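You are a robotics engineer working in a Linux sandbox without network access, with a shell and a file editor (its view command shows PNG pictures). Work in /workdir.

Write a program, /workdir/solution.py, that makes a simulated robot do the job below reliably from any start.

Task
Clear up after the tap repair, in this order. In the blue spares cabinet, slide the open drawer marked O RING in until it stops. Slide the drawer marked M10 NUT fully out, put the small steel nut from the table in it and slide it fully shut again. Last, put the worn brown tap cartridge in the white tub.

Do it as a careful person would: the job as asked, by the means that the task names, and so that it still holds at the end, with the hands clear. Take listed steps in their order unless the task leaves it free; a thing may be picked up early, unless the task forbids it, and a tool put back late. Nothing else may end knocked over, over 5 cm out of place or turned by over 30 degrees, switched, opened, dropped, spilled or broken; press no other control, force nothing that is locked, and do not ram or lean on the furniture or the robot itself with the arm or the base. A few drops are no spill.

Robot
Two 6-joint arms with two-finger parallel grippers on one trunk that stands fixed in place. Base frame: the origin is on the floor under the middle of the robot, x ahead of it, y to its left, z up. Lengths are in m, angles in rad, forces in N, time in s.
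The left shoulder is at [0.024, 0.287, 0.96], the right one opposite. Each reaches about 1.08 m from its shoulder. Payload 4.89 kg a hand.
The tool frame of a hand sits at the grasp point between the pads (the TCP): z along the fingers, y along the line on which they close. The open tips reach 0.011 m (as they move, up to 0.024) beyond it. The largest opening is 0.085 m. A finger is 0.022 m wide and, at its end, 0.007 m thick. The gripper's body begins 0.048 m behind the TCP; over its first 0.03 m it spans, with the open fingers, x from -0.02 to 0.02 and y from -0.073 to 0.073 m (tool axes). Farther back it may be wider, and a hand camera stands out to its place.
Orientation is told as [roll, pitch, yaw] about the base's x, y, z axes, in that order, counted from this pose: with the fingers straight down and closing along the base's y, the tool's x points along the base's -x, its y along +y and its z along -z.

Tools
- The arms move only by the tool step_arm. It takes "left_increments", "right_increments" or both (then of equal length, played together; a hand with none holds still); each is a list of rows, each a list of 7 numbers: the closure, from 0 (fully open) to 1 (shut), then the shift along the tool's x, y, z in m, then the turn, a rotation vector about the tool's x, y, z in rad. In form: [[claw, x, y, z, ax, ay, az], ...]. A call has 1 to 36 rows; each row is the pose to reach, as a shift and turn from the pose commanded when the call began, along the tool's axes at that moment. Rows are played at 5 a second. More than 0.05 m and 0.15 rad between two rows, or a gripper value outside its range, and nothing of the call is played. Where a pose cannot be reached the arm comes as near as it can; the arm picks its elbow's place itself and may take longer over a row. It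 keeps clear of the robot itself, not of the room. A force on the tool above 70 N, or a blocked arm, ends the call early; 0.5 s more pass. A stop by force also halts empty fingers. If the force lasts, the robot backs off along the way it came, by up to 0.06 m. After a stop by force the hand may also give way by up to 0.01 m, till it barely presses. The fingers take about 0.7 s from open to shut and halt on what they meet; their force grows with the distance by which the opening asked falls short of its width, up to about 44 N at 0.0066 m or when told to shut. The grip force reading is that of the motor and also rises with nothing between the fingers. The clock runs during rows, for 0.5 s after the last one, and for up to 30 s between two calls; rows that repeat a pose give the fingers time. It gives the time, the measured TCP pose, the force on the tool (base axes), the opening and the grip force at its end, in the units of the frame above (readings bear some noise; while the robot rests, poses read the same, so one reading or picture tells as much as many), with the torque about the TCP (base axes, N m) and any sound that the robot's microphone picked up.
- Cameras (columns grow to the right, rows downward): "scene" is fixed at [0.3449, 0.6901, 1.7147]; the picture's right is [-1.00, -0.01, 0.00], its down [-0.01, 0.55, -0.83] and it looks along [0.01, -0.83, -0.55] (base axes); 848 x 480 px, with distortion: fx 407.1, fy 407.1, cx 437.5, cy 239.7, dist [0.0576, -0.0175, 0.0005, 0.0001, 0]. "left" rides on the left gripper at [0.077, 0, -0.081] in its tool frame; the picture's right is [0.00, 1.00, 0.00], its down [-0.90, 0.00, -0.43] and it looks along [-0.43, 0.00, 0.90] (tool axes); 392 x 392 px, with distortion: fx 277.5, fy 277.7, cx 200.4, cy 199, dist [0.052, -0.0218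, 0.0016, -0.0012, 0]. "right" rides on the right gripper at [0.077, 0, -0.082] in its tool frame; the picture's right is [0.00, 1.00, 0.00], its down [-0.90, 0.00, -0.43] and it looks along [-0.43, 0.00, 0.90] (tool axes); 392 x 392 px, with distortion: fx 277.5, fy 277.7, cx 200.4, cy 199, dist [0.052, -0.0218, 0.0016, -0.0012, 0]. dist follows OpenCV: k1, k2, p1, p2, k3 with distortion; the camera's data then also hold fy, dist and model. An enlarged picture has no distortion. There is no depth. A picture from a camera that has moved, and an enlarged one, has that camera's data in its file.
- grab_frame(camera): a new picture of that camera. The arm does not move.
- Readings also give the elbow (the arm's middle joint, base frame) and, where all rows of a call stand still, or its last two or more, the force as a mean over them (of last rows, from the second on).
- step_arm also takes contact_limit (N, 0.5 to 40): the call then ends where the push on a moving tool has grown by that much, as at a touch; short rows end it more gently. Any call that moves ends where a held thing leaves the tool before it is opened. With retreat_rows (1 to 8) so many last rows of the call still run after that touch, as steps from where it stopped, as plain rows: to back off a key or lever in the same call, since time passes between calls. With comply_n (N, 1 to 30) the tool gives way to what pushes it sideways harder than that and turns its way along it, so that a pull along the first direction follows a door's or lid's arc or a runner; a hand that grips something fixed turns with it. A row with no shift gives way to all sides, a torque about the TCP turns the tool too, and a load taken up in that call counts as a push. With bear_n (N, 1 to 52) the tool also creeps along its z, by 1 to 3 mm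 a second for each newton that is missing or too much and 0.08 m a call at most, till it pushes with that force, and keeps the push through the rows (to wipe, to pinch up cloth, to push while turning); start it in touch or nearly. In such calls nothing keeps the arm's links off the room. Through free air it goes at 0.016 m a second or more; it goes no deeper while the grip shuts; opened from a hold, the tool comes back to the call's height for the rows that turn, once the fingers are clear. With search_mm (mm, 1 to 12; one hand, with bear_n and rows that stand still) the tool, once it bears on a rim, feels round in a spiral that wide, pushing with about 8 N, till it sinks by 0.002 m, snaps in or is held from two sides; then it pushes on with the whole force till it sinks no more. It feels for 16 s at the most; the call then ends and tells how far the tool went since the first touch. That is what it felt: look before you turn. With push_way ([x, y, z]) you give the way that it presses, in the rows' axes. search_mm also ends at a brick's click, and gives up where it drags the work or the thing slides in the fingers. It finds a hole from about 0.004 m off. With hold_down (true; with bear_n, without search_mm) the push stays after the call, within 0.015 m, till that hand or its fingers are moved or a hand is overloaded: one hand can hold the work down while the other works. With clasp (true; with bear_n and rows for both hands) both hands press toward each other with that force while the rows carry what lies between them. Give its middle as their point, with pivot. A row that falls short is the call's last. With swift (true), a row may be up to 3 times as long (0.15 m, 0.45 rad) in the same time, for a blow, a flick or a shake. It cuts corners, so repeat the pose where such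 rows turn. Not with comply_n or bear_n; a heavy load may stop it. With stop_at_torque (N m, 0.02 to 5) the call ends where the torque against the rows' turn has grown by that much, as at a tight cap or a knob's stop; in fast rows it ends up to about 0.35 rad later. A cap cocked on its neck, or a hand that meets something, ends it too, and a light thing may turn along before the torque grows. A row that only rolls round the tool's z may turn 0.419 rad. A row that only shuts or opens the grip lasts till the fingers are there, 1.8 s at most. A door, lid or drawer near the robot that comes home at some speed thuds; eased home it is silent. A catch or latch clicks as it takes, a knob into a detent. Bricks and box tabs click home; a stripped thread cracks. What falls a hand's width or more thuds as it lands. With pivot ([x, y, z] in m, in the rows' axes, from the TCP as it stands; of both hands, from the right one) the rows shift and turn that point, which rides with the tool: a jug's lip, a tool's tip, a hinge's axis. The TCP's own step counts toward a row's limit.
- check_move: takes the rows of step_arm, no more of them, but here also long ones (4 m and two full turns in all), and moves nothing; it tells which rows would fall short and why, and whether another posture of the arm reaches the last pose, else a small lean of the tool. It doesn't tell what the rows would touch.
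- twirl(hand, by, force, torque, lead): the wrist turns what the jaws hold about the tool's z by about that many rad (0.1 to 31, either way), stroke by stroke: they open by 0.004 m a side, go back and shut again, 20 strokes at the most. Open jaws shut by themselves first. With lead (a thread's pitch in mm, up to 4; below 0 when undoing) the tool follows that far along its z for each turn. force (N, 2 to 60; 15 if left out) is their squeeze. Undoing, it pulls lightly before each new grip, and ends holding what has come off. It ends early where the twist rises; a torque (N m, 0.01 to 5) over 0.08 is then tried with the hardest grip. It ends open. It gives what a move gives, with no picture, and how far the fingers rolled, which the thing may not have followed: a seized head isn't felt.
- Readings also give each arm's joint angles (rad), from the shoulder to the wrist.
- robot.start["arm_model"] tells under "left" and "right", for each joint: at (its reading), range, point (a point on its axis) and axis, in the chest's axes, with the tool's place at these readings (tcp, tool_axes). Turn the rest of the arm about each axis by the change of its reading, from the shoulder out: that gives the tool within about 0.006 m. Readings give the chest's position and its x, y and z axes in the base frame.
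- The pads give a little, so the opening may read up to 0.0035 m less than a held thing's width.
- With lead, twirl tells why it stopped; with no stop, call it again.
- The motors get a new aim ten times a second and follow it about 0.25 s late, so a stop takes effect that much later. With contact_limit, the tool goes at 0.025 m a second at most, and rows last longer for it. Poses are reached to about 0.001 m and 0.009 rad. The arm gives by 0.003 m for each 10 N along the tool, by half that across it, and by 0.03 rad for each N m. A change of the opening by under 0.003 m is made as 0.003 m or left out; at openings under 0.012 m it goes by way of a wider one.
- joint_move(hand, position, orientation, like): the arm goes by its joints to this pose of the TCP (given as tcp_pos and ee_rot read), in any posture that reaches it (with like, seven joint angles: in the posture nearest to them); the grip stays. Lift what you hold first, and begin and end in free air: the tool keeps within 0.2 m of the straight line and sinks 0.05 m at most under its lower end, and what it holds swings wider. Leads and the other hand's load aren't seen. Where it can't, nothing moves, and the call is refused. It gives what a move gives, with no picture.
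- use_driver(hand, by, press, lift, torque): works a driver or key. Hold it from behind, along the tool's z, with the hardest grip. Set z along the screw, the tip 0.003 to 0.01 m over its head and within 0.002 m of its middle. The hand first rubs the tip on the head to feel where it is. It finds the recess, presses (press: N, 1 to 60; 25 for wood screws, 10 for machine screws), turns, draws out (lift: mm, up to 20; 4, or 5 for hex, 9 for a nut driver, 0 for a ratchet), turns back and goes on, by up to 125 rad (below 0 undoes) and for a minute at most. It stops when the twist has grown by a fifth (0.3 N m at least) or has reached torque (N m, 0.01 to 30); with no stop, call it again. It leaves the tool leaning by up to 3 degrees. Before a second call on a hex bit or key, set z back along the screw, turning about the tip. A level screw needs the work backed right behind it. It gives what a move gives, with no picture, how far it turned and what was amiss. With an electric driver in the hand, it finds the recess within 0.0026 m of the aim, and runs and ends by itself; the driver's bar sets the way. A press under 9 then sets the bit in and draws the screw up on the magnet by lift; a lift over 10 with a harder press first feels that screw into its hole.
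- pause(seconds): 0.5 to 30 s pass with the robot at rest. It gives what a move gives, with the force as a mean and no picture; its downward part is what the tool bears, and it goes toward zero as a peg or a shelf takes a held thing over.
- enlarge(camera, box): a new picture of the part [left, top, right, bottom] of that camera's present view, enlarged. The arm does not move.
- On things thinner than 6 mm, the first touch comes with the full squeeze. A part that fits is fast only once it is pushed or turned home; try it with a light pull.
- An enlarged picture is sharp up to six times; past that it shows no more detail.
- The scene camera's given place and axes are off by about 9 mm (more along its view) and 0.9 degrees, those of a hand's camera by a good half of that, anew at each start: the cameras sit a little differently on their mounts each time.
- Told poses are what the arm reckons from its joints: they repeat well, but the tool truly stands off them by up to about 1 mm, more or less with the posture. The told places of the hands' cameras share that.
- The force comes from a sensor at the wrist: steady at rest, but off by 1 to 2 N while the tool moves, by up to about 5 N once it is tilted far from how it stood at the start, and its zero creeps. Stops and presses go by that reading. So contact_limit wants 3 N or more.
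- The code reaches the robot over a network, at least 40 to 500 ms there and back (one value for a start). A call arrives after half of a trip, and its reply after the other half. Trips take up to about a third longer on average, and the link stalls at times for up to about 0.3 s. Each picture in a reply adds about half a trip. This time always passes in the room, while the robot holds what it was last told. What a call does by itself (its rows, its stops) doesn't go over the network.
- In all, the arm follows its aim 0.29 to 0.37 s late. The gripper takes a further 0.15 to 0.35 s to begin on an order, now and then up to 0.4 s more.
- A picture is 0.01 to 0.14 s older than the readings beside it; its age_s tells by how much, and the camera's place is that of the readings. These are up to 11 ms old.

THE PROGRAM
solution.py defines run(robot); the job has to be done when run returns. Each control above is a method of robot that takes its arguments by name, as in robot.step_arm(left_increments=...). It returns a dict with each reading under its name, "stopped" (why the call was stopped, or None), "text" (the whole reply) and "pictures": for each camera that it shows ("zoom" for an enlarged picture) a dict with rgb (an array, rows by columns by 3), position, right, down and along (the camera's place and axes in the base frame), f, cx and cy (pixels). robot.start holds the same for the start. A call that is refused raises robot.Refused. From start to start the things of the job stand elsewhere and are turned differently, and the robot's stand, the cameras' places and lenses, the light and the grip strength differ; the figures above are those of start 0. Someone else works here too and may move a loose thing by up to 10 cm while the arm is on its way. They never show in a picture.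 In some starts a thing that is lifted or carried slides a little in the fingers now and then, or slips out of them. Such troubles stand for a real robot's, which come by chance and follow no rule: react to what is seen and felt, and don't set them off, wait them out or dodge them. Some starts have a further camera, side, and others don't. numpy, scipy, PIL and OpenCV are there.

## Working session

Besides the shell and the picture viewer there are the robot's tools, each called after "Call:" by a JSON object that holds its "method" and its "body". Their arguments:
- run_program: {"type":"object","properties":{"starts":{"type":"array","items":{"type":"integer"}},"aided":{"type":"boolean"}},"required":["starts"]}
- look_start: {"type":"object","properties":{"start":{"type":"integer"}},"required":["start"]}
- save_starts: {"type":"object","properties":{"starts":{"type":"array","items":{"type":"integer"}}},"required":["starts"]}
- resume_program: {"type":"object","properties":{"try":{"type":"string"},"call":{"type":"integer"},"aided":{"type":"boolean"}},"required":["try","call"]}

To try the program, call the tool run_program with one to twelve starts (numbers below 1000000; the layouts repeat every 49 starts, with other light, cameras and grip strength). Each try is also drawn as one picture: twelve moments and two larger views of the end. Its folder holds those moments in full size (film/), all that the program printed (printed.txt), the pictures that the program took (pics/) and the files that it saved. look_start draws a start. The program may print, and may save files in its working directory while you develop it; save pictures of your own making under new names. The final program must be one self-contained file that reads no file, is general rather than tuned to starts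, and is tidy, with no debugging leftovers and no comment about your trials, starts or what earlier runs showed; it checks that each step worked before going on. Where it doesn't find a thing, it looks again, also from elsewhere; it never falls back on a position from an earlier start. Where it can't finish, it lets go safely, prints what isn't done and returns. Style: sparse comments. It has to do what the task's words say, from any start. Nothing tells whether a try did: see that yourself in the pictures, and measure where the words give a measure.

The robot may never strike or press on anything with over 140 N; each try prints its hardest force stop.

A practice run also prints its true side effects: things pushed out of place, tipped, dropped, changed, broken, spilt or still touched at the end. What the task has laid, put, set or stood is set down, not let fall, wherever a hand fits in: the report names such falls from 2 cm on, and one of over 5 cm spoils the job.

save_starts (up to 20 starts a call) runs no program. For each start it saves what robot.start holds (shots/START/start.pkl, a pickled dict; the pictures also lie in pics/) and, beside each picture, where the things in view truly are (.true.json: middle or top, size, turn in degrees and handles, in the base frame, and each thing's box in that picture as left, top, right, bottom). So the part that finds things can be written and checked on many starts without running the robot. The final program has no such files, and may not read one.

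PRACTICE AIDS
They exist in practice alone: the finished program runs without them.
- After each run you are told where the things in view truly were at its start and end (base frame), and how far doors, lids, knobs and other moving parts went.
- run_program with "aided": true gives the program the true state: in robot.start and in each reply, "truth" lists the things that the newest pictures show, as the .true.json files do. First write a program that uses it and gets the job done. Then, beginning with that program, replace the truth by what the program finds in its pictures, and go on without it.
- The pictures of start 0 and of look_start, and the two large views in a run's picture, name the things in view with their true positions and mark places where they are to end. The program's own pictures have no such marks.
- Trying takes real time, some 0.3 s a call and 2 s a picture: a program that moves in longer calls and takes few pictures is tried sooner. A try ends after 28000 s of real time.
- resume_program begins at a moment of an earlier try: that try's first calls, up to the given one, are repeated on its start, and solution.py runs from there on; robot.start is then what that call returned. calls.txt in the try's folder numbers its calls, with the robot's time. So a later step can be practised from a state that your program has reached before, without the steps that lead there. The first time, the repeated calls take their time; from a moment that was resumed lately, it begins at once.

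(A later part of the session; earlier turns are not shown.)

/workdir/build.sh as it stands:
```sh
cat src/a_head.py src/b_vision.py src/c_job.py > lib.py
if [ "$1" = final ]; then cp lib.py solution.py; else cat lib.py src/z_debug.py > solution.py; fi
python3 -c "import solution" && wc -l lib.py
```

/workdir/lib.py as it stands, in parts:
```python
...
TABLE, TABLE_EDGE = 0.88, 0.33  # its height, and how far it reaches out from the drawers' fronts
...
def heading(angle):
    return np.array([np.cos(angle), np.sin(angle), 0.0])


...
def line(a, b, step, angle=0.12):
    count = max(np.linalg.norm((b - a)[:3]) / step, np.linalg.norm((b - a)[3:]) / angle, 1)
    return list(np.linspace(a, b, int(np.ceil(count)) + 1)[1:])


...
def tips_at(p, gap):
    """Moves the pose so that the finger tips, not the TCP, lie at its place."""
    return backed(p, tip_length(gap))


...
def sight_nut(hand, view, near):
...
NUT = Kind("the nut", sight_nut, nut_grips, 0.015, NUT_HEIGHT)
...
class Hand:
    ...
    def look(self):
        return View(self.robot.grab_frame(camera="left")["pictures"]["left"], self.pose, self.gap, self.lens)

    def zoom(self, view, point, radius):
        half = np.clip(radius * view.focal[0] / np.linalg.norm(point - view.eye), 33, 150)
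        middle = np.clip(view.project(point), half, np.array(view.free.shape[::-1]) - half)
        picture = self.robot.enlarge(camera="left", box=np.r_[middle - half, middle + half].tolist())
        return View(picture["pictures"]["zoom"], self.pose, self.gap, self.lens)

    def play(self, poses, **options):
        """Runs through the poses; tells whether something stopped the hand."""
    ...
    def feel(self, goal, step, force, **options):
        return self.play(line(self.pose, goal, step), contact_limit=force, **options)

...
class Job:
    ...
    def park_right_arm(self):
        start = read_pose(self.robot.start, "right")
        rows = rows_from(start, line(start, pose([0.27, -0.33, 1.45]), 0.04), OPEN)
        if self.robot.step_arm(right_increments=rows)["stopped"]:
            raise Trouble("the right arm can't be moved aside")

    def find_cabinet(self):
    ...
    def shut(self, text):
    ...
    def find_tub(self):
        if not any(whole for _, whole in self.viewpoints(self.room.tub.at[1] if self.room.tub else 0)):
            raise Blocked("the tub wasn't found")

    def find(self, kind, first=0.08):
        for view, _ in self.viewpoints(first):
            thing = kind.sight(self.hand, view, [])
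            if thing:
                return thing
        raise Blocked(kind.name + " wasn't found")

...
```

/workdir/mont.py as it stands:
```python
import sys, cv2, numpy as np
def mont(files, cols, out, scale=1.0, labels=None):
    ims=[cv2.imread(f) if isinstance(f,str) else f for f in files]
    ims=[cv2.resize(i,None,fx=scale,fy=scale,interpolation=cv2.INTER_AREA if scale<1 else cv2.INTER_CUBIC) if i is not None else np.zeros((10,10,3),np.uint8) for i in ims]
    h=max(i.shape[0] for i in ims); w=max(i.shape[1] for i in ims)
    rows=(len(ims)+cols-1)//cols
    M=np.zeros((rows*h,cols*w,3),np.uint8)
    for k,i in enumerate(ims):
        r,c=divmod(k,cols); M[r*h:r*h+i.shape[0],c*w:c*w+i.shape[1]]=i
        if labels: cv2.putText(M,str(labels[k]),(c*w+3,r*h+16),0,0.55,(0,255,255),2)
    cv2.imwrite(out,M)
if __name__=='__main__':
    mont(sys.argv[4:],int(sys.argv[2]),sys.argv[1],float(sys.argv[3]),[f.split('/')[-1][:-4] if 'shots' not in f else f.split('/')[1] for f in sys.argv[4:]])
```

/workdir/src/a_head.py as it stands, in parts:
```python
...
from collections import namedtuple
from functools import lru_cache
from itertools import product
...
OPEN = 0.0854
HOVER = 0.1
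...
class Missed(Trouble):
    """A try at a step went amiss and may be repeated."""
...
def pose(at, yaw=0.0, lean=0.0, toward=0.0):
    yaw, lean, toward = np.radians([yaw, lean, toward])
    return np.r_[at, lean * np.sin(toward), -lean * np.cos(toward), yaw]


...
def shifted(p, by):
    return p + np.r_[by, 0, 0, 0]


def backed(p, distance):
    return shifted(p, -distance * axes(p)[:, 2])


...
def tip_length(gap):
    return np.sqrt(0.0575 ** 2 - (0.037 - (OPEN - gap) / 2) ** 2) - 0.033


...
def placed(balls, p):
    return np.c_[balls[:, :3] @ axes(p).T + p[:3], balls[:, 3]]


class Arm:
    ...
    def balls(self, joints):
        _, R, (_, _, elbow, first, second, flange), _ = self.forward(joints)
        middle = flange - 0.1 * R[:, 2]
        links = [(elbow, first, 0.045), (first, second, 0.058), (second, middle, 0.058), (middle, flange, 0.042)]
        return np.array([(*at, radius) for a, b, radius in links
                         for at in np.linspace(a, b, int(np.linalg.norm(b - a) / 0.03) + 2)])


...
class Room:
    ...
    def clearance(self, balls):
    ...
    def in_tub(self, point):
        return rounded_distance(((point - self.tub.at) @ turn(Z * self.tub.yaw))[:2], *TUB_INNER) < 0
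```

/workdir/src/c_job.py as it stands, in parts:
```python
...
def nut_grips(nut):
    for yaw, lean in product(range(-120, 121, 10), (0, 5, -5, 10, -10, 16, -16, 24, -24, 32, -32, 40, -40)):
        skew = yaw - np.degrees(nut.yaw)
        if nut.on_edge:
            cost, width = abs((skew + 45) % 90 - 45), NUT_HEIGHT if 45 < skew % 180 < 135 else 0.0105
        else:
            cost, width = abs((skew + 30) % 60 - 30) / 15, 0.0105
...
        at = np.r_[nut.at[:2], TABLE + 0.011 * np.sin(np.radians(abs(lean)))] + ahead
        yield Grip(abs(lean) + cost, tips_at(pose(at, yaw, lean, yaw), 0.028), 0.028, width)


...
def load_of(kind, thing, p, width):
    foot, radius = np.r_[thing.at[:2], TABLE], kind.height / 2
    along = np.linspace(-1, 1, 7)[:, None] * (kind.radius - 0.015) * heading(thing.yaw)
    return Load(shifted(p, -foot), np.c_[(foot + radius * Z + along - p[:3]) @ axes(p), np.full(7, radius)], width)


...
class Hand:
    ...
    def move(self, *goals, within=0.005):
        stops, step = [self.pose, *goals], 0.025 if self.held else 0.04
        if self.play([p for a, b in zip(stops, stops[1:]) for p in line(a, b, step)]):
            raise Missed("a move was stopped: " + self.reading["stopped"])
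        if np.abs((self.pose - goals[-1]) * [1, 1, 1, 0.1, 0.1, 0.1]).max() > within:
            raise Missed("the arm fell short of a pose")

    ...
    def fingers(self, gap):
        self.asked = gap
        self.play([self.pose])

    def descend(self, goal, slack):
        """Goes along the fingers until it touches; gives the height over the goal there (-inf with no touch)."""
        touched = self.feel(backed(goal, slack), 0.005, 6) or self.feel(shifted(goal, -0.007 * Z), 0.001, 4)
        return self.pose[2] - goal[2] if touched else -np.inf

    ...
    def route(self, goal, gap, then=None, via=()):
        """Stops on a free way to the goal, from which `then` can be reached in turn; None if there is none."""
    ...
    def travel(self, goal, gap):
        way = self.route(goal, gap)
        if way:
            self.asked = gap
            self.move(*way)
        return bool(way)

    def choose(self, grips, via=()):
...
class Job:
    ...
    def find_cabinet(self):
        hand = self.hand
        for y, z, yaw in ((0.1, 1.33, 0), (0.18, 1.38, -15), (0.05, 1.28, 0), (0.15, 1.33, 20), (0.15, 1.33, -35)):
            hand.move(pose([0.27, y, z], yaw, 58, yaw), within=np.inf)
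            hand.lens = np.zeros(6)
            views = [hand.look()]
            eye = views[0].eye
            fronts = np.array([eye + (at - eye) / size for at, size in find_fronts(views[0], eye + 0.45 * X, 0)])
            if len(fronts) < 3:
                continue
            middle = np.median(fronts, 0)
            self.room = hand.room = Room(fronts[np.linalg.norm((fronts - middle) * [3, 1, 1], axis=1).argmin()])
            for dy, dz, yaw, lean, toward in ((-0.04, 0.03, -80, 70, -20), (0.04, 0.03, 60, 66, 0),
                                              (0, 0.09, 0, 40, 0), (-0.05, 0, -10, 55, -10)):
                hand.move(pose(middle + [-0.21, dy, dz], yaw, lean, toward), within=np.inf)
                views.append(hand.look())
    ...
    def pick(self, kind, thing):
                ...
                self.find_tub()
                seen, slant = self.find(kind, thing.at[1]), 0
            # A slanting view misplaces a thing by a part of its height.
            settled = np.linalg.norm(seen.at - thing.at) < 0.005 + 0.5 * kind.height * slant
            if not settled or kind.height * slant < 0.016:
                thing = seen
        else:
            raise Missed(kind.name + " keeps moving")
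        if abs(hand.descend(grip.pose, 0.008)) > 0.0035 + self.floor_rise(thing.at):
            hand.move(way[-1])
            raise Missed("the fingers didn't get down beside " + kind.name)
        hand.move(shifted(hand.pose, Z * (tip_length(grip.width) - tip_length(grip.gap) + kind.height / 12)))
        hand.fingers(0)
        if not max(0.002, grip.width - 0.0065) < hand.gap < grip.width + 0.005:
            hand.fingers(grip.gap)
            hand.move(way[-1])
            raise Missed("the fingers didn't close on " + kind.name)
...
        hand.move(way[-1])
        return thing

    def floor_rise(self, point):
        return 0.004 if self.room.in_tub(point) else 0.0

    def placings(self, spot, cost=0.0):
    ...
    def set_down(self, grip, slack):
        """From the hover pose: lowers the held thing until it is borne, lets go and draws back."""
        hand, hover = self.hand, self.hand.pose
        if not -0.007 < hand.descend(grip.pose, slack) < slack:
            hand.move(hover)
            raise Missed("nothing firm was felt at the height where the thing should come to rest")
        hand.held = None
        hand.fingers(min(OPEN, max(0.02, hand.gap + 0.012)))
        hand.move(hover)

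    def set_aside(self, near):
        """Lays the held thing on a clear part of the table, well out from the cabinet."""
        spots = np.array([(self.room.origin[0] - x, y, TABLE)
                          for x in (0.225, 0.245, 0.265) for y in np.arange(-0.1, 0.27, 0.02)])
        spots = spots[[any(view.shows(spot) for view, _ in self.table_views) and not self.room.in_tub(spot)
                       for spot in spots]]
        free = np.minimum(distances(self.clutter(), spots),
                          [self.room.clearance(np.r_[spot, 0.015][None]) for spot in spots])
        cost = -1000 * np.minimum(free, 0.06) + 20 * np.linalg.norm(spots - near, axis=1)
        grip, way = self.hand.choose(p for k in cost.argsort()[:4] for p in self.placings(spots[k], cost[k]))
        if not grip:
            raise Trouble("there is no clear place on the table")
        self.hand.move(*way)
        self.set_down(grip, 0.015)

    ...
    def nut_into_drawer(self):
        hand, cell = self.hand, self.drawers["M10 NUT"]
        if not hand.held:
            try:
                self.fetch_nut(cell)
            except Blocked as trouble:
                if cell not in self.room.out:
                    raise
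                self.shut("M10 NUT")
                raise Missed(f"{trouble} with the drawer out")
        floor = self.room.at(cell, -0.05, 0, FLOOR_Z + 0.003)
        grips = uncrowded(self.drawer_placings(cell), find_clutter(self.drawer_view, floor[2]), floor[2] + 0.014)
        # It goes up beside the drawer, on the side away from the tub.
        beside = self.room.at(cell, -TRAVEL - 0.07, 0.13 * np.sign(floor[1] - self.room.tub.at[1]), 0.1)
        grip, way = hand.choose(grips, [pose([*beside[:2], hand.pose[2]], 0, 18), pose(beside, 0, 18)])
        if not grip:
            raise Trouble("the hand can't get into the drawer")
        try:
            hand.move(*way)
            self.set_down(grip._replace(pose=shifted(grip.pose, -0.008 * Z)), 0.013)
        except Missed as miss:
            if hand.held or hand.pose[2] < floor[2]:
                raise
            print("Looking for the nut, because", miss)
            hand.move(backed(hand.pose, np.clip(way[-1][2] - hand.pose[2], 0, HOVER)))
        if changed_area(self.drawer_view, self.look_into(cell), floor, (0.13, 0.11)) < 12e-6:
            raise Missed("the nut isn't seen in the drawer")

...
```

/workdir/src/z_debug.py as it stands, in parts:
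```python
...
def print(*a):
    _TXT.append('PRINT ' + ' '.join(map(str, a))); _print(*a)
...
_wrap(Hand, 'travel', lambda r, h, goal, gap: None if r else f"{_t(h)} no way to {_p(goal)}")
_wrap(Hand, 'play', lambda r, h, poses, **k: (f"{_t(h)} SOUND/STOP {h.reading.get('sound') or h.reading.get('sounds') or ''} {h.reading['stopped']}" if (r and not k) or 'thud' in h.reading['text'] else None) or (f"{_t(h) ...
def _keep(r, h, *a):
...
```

```bash
cd /workdir; python3 - <<'E'
def rep(a,b,n=1):
    global s
    assert s.count(a)==n,(a,s.count(a)); s=s.replace(a,b)
p='src/a_head.py'; s=open(p).read()
rep('''from functools import''','''from contextlib import contextmanager
from functools import''')
open(p,'w').write(s)
p='src/c_job.py'; s=open(p).read()
rep('''    def descend(self''','''    @contextmanager
    def dip(self):
        """Brings the hand back to where it hovers now, also after a miss or a slip."""
        hover = self.pose
        try:
            yield
            self.move(hover)
        except Missed:
            self.move(hover)
            raise

    def descend(self''')
rep('''        way = self.route(goal, gap)
        if way:
            self.asked = gap
            self.move(*way)
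        return bool(way)
''','''        narrow = min(gap, self.asked)
        way = self.room.clearance(placed(self.balls(gap), goal)) > 0.003 and self.route(goal, narrow)
        if not way:
            return False
        self.asked = narrow
        self.move(*way)
        if gap > narrow:
            self.fingers(gap)
        return True
''')
rep('''        if abs(hand.descend(grip.pose, 0.008)) > 0.0035 + self.floor_rise(thing.at):
            hand.move(way[-1])
            raise Missed("the fingers didn't get down beside " + kind.name)
        hand.move(shifted(hand.pose, Z * (tip_length(grip.width) - tip_length(grip.gap) + kind.height / 12)))
        hand.fingers(0)
        if not max(0.002, grip.width - 0.0065) < hand.gap < grip.width + 0.005:
            hand.fingers(grip.gap)
            hand.move(way[-1])
            raise Missed("the fingers didn't close on " + kind.name)
        hand.held = load_of(kind, thing, hand.pose, hand.gap)
        hand.move(way[-1])
        return thing

    def floor_rise(self, point):
        return 0.004 if self.room.in_tub(point) else 0.0
''','''        with hand.dip():
            if abs(hand.descend(grip.pose, 0.008)) > (0.0075 if self.room.in_tub(thing.at) else 0.0035):
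                raise Missed("the fingers didn't get down beside " + kind.name)
            hand.move(shifted(hand.pose, Z * (tip_length(grip.width) - tip_length(grip.gap) + kind.height / 12)))
            hand.fingers(0)
            if not max(0.002, grip.width - 0.0065) < hand.gap < grip.width + 0.005:
                hand.fingers(grip.gap)
                raise Missed("the fingers didn't close on " + kind.name)
            hand.held = load_of(kind, thing, hand.pose, hand.gap)
        return thing
''')
rep('''        hand, hover = self.hand, self.hand.pose
        if not -0.007 < hand.descend(grip.pose, slack) < slack:
            hand.move(hover)
            raise Missed("nothing firm was felt at the height where the thing should come to rest")
        hand.held = None
        hand.fingers(min(OPEN, max(0.02, hand.gap + 0.012)))
        hand.move(hover)
''','''        hand = self.hand
        with hand.dip():
            if not -0.007 < hand.descend(grip.pose, slack) < slack:
                raise Missed("nothing firm was felt at the height where the thing should come to rest")
            hand.held = None
            hand.fingers(min(OPEN, max(0.02, hand.gap + 0.012)))
''')
rep('''        self.set_down(grip, 0.015)''','''        self.set_down(grip, 0.04)''')
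rep('''            hand.move(backed(hand.pose, np.clip(way[-1][2] - hand.pose[2], 0, HOVER)))
''','')
open(p,'w').write(s)
p='src/z_debug.py'; s=open(p).read()
rep('''{h.reading.get('sound') or h.reading.get('sounds') or ''}''','''{[l for l in h.reading['text'].splitlines() if 'thud' in l]}''')
open(p,'w').write(s)
E
sh build.sh; awk '$2>55 && $2<78' runs/011_start139/calls.txt | tr '\n' ';'; ls runs/011_start139/pics | tr '\n' ' ' | cut -c1-900
```

```text
1027 lib.py
27 55.9 s step_arm;28 56.1 s grab_frame;29 57.1 s enlarge;30 58.2 s check_move;31 59.8 s step_arm;32 64.8 s step_arm;33 68.0 s step_arm;34 69.3 s step_arm;35 71.5 s step_arm;36 73.4 s step_arm;37 75.2 s step_arm;38 75.5 s check_move;000_left.json 000_left.png 000_right.json 000_right.png 000_scene.json 000_scene.png 000_side.json 000_side.png 004_left.json 004_left.png 006_left.json 006_left.png 009_left.json 009_left.png 011_left.json 011_left.png 014_left.json 014_left.png 026_left.json 026_left.png 030_left.json 030_left.png 031_zoom.json 031_zoom.png 036_left.json 036_left.png 037_zoom.json 037_zoom.png 052_left.json 052_left.png 055_left.json 055_left.png 056_zoom.json 056_zoom.png 061_left.json 061_left.png 063_zoom.json 063_zoom.png 
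```

```bash
cd /workdir; cat > solution.py <<'E'
def run(robot):
    def show():
        r = robot.enlarge(camera="left", box=[130, 230, 270, 370])
        print([(t["name"], t.get("centre"), t.get("yaw")) for t in r["truth"] if "steel" in t["name"]])
    show()
    r = robot.step_arm(left_increments=[[1,0,0,0,0,0,0]]*2)
    print(r["left_finger_gap"], r["text"].split("chest axes")[-1][50:400])
    show()
E
```

```text
(no output)
```

Call:
{"method": "resume_program", "body": {"try": "011_start139", "call": 34, "aided": true}}

```text
start 139: the program ran to its end; ended at 73 s after 3 calls; force stops 0; side effects: nut is still touched; picture: runs/016_start139/film.png
truly, at the start (base frame, m): O ring drawer middle [0.499, 0.15, 1.133], slid to 0.12 (shut 0.0, open 0.12); M10 nut drawer middle [0.619, 0.02, 1.224], slid to 0.0 (shut 0.0, open 0.12); steel nut middle [0.405, 0.008, 0.882], turned -34.0 degrees; worn tap cartridge middle [0.28, 0.072, 0.891], turned 70.0 degrees; food tub middle [0.37, -0.108, 0.912], turned 104.0 degrees; gland nut drawer middle [0.619, -0.11, 1.224], slid to 0.0 (shut 0.0, open 0.12); spray rose drawer middle [0.619, -0.11, 1.315], slid to 0.0 (shut 0.0, open 0.12); drain seal drawer middle [0.619, -0.11, 1.133], slid to 0.0 (shut 0.0, open 0.12); table foot drawer middle [0.619, -0.11, 1.406], slid to 0.0 (shut 0.0, open 0.12); wall plug drawer middle [0.619, 0.15, 1.406], slid to 0.0 (shut 0.0, open 0.12); 13 A fuse drawer middle [0.619, 0.28, 1.406], slid to 0.0 (shut 0.0, open 0.12); wash jet drawer middle [0.619, 0.15, 1.315], slid to 0.0 (shut 0.0, open 0.12); rack clip drawer middle [0.619, 0.02, 1.406], slid to 0.0 (shut 0.0, open 0.12); rinse jet middle [0.663, -0.007, 1.304], turned -84.0 degrees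; cold cartridge drawer middle [0.619, 0.28, 1.315], slid to 0.0 (shut 0.0, open 0.12); rinse jet drawer middle [0.619, 0.02, 1.315], slid to 0.0 (shut 0.0, open 0.12)
truly, at the end (base frame, m): O ring drawer middle [0.619, 0.15, 1.133], slid to -0.0 (shut 0.0, open 0.12); M10 nut drawer middle [0.619, 0.02, 1.224], slid to 0.0 (shut 0.0, open 0.12); worn tap cartridge middle [0.28, 0.072, 0.891], turned 70.0 degrees; food tub middle [0.37, -0.108, 0.912], turned 104.0 degrees; battery charger middle [0.585, -0.09, 0.91], turned -90.0 degrees; battery charger cord middle [0.667, 0.055, 0.901]; adjustable spanner middle [0.4, 0.3, 0.888], turned -96.0 degrees; fibre washer drawer middle [0.619, 0.02, 1.133], slid to 0.0 (shut 0.0, open 0.12); O ring seal middle [0.616, 0.15, 1.114], turned -141.0 degrees; drain seal drawer middle [0.619, -0.11, 1.133], slid to 0.0 (shut 0.0, open 0.12); battery charger plug middle [0.725, 0.08, 1.01], turned -90.0 degrees; O ring seal middle [0.612, 0.181, 1.114], turned -144.0 degrees; O ring seal middle [0.662, 0.12, 1.114], turned -121.0 degrees; O ring seal middle [0.665, 0.148, 1.114], turned -136.0 degrees; O ring seal middle [0.665, 0.177, 1.114], turned -8.0 degrees; cross screwdriver middle [0.29, 0.37, 0.895], turned -82.0 degrees
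truly, parts that move: O ring drawer slides from 0 (shut) to 120 (open) mm: 120 at the start, -0 to 120 on the way, -0 at the end; M10 nut drawer slides from 0 (shut) to 120 (open) mm: 0 at the start, 0 to 0 on the way, 0 at the end; gland nut drawer slides from 0 (shut) to 120 (open) mm: 0 at the start, 0 to 0 on the way, 0 at the end; spray rose drawer slides from 0 (shut) to 120 (open) mm: 0 at the start, 0 to 0 on the way, 0 at the end; drain seal drawer slides from 0 (shut) to 120 (open) mm: 0 at the start, 0 to 0 on the way, 0 at the end; table foot drawer slides from 0 (shut) to 120 (open) mm: 0 at the start, 0 to 0 on the way, 0 at the end; wall plug drawer slides from 0 (shut) to 120 (open) mm: 0 at the start, 0 to 0 on the way, 0 at the end; 13 A fuse drawer slides from 0 (shut) to 120 (open) mm: 0 at the start, 0 to 0 on the way, 0 at the end
[('steel nut', [0.405, 0.008, 0.882], -34.0)]
0.0 0]]
stopped in row 2 (left hand): the held thing left the tool; the commanded pose is now the measured one
[('steel nut', [0.399, 0.005, 0.882], -28.0)]
```

```bash
cd /workdir; sh build.sh; python3 -c "
import glob,cv2
from mont import mont
f=sorted(glob.glob('runs/016_start139/pics/*zoom.png')); print(f)
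mont([cv2.resize(cv2.imread(x),(450,450)) for x in f[-2:]],2,'v/a.png',1,['before','after'])"
```

```text
1027 lib.py
['runs/016_start139/pics/046_zoom.png', 'runs/016_start139/pics/049_zoom.png']
```

View /workdir/v/a.png

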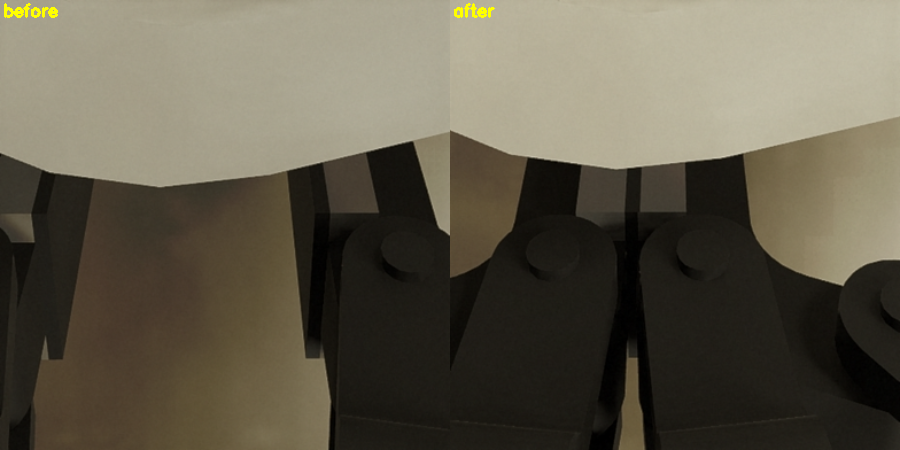

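```bash
cd /workdir; cat > src/z_exp.py <<'E'
def run(robot):
    job = Job(robot); h = job.hand
    job.park_right_arm(); job.find_cabinet(); job.shut("O RING"); job.find_tub()
    nut = job.find(NUT); out = []
    for lean, ahead, skew in product((10, 16, 24, 34), (0.005, 0.008, 0.0105), (0, 30)):
        h.asked = 0.028
        h.move(pose([*nut.at[:2], TABLE + 0.12]))
        nut = sight_nut(h, h.look(), [nut.at]) or job.find(NUT)
        yaw = (np.degrees(nut.yaw) + skew + 30) % 60 - 30
        at = np.r_[nut.at[:2], TABLE + 0.011 * np.sin(np.radians(lean))] + ahead * heading(np.radians(yaw))
        p = tips_at(pose(at, yaw, lean, yaw), 0.028)
        h.asked = 0.028
        h.move(backed(p, 0.02))
        d = h.descend(p, 0.005)
        h.move(shifted(h.pose, Z * 0.001))
        h.fingers(0); g1 = h.gap; low = h.pose
        h.play(line(low, shifted(low, 0.03 * Z), 0.02)); g2 = h.gap
        h.feel(shifted(low, 0.0005 * Z), 0.004, 6); g3 = h.gap
        h.fingers(0.028); h.move(shifted(h.pose, 0.03 * Z))
        out.append(f"l{lean} a{ahead*1000:.0f} s{skew} d{d*1000:.1f} gaps {g1*1000:.1f} {g2*1000:.1f} {g3*1000:.1f} {'edge' if nut.on_edge else ''}")
        open('exp.txt', 'w').write('\n'.join(out) + '\n')
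E
cat lib.py src/z_exp.py > solution.py; python3 -c "import solution"
```

```text
(no output)
```

Call:
{"method": "run_program", "body": {"starts": [104], "aided": true}}

```text
start 104: the program ran to its end; ended at 453 s after 313 calls; force stops 0; side effects: none; picture: runs/017_start104/film.png
truly, at the start (base frame, m): O ring drawer middle [0.499, 0.15, 1.133], slid to 0.12 (shut 0.0, open 0.12); M10 nut drawer middle [0.619, 0.02, 1.224], slid to 0.0 (shut 0.0, open 0.12); steel nut middle [0.314, 0.119, 0.882], turned 148.0 degrees; worn tap cartridge middle [0.408, 0.087, 0.891], turned 80.0 degrees; food tub middle [0.401, -0.07, 0.912], turned 172.0 degrees; gland nut drawer middle [0.619, -0.11, 1.224], slid to 0.0 (shut 0.0, open 0.12); spray rose drawer middle [0.619, -0.11, 1.315], slid to 0.0 (shut 0.0, open 0.12); spray rose middle [0.666, -0.138, 1.304], turned -66.0 degrees; drain seal drawer middle [0.619, -0.11, 1.133], slid to 0.0 (shut 0.0, open 0.12); table foot drawer middle [0.619, -0.11, 1.406], slid to 0.0 (shut 0.0, open 0.12); wall plug drawer middle [0.619, 0.15, 1.406], slid to 0.0 (shut 0.0, open 0.12); 13 A fuse drawer middle [0.619, 0.28, 1.406], slid to 0.0 (shut 0.0, open 0.12); wash jet drawer middle [0.619, 0.15, 1.315], slid to 0.0 (shut 0.0, open 0.12); rinse jet drawer middle [0.619, 0.02, 1.315], slid to 0.0 (shut 0.0, open 0.12); fibre washer drawer middle [0.619, 0.02, 1.133], slid to 0.0 (shut 0.0, open 0.12); cold cartridge drawer middle [0.619, 0.28, 1.315], slid to 0.0 (shut 0.0, open 0.12)
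truly, at the end (base frame, m): O ring drawer middle [0.619, 0.15, 1.133], slid to -0.0 (shut 0.0, open 0.12); M10 nut drawer middle [0.619, 0.02, 1.224], slid to 0.0 (shut 0.0, open 0.12); steel nut middle [0.339, 0.116, 0.882], turned -176.0 degrees; worn tap cartridge middle [0.408, 0.087, 0.891], turned 80.0 degrees; food tub middle [0.401, -0.07, 0.912], turned 172.0 degrees; adjustable spanner middle [0.4, 0.3, 0.888], turned -96.0 degrees; cross screwdriver middle [0.29, 0.37, 0.895], turned -82.0 degrees; battery charger middle [0.585, -0.09, 0.91], turned -90.0 degrees; battery charger cord middle [0.667, 0.055, 0.901]; fibre washer drawer middle [0.619, 0.02, 1.133], slid to 0.0 (shut 0.0, open 0.12); hose washer drawer middle [0.619, 0.28, 1.133], slid to 0.0 (shut 0.0, open 0.12); M8 nut drawer middle [0.619, 0.15, 1.224], slid to 0.0 (shut 0.0, open 0.12); drain seal drawer middle [0.619, -0.11, 1.133], slid to 0.0 (shut 0.0, open 0.12); table foot drawer middle [0.619, -0.11, 1.406], slid to 0.0 (shut 0.0, open 0.12); spray rose drawer middle [0.619, -0.11, 1.315], slid to 0.0 (shut 0.0, open 0.12); M6 nut drawer middle [0.619, 0.28, 1.224], slid to 0.0 (shut 0.0, open 0.12)
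truly, parts that move: O ring drawer slides from 0 (shut) to 120 (open) mm: 120 at the start, -0 to 120 on the way, -0 at the end; M10 nut drawer slides from 0 (shut) to 120 (open) mm: 0 at the start, 0 to 0 on the way, 0 at the end; gland nut drawer slides from 0 (shut) to 120 (open) mm: 0 at the start, 0 to 0 on the way, 0 at the end; spray rose drawer slides from 0 (shut) to 120 (open) mm: 0 at the start, 0 to 0 on the way, 0 at the end; drain seal drawer slides from 0 (shut) to 120 (open) mm: 0 at the start, 0 to 0 on the way, 0 at the end; table foot drawer slides from 0 (shut) to 120 (open) mm: 0 at the start, 0 to 0 on the way, 0 at the end; wall plug drawer slides from 0 (shut) to 120 (open) mm: 0 at the start, 0 to 0 on the way, 0 at the end; 13 A fuse drawer slides from 0 (shut) to 120 (open) mm: 0 at the start, 0 to 0 on the way, 0 at the end
```

```bash
cd /workdir; sh build.sh; cat runs/017_start104/exp.txt
```

```text
1027 lib.py
l10 a5 s0 d-0.3 gaps 11.7 11.7 11.7 
l10 a5 s30 d-0.5 gaps 12.0 12.0 12.0 
l10 a8 s0 d-0.5 gaps 11.1 11.1 11.1 
l10 a8 s30 d-0.2 gaps 12.0 12.0 12.0 
l10 a10 s0 d-0.4 gaps 11.1 11.1 11.1 
l10 a10 s30 d-0.3 gaps 12.0 12.0 12.0 
l16 a5 s0 d-0.3 gaps 11.1 11.1 11.1 
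l16 a5 s30 d-0.3 gaps 0.0 0.0 0.0 
l16 a8 s0 d-0.3 gaps 11.1 11.1 11.1 
l16 a8 s30 d-0.3 gaps 12.0 12.0 12.0 
l16 a10 s0 d-0.5 gaps 11.1 11.1 11.1 
l16 a10 s30 d-0.2 gaps 12.0 12.0 12.0 
l24 a5 s0 d-0.3 gaps 0.0 0.0 0.0 
l24 a5 s30 d-0.3 gaps 0.0 0.0 0.0 
l24 a8 s0 d-0.2 gaps 11.1 11.1 11.1 
l24 a8 s30 d-0.1 gaps 12.0 12.0 12.0 
l24 a10 s0 d-0.3 gaps 11.1 11.1 11.1 
l24 a10 s30 d-0.3 gaps 12.0 12.0 12.0 
l34 a5 s0 d-0.4 gaps 0.0 0.0 0.0 
l34 a5 s30 d-0.1 gaps 0.0 0.0 0.0 
l34 a8 s0 d-0.2 gaps 11.1 11.1 11.1 
l34 a8 s30 d-0.4 gaps 12.0 12.0 12.0 
l34 a10 s0 d-0.1 gaps 11.1 11.1 11.1 
l34 a10 s30 d-0.2 gaps 12.0 12.0 12.0 
```

```bash
cd /workdir; python3 - <<'E'
p='src/c_job.py'; s=open(p).read()
a='''        ahead = np.clip(lean * 0.0005, -0.006, 0.006) * heading(np.radians(yaw))
'''
b='''        ahead = np.clip(lean * 0.0007, -0.009, 0.009) * heading(np.radians(yaw))  # leaning, only the low corner grips
'''
assert a in s; s=s.replace(a,b); open(p,'w').write(s)
E
sh build.sh; python3 t13.py | head -4 | cut -c1-230; python3 -c "
done={0,1,2,3,4,5,6,7,8,9,11,12,14,15,16,17,18,19,20,23,31,32,34,37,40,41,43,44,45,46,47,48}
print([l+147 for l in range(49) if l not in done])"
```

```text
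1027 lib.py
nut -0.008 0 19 leans [-1, -1, -1, -1, -1, -1, -1, -1, -1, -1, -1, -1, -1, -1, -1, -1, -1, 40, 40] | fails out,dy [(0.14, 0.01), (0.18, 0.06), (0.2, 0.09), (0.29, 0.07), (0.24, 0.09), (0.28, -0.01), (0.16, 0.07), (0.08, -0.02), (0
nut 0 0.008 18 leans [-1, -1, -1, -1, -1, -1, -1, -1, -1, -1, -1, -1, 24, 24, 32, 32, 40, 40] | fails out,dy [(0.15, -0.01), (0.29, -0.03), (0.06, 0.01), (0.21, 0.1), (0.2, 0.08), (0.13, 0.04), (0.14, -0.02), (0.15, -0.0), (0.13, 
nut 0.008 0.016 17 leans [-1, -1, -1, -1, -1, -1, 24, 24, 24, 24, 24, 24, 24, 32, 32, 32, 32] | fails out,dy [(0.15, 0.01), (0.07, -0.03), (0.16, 0.04), (0.11, -0.0), (0.11, 0.07), (0.14, 0.04)] tmax 0.4
nut 0.016 0.03 36 leans [-1, -1, -1, -1, 0, 0, 0, 0, 0, 0, 0, 0, 0, 0, 0, 0, 0, 0, 0, 0, 16, 16, 16, 16, 16, 16, 16, 24, 24, 24, 24, 24, 24, 24, 24, 24] | fails out,dy [(0.12, 0.03), (0.09, -0.02), (0.12, -0.01), (0.08, -0.02)] tm
[157, 160, 168, 169, 171, 172, 173, 174, 175, 176, 177, 180, 182, 183, 185, 186, 189]
```

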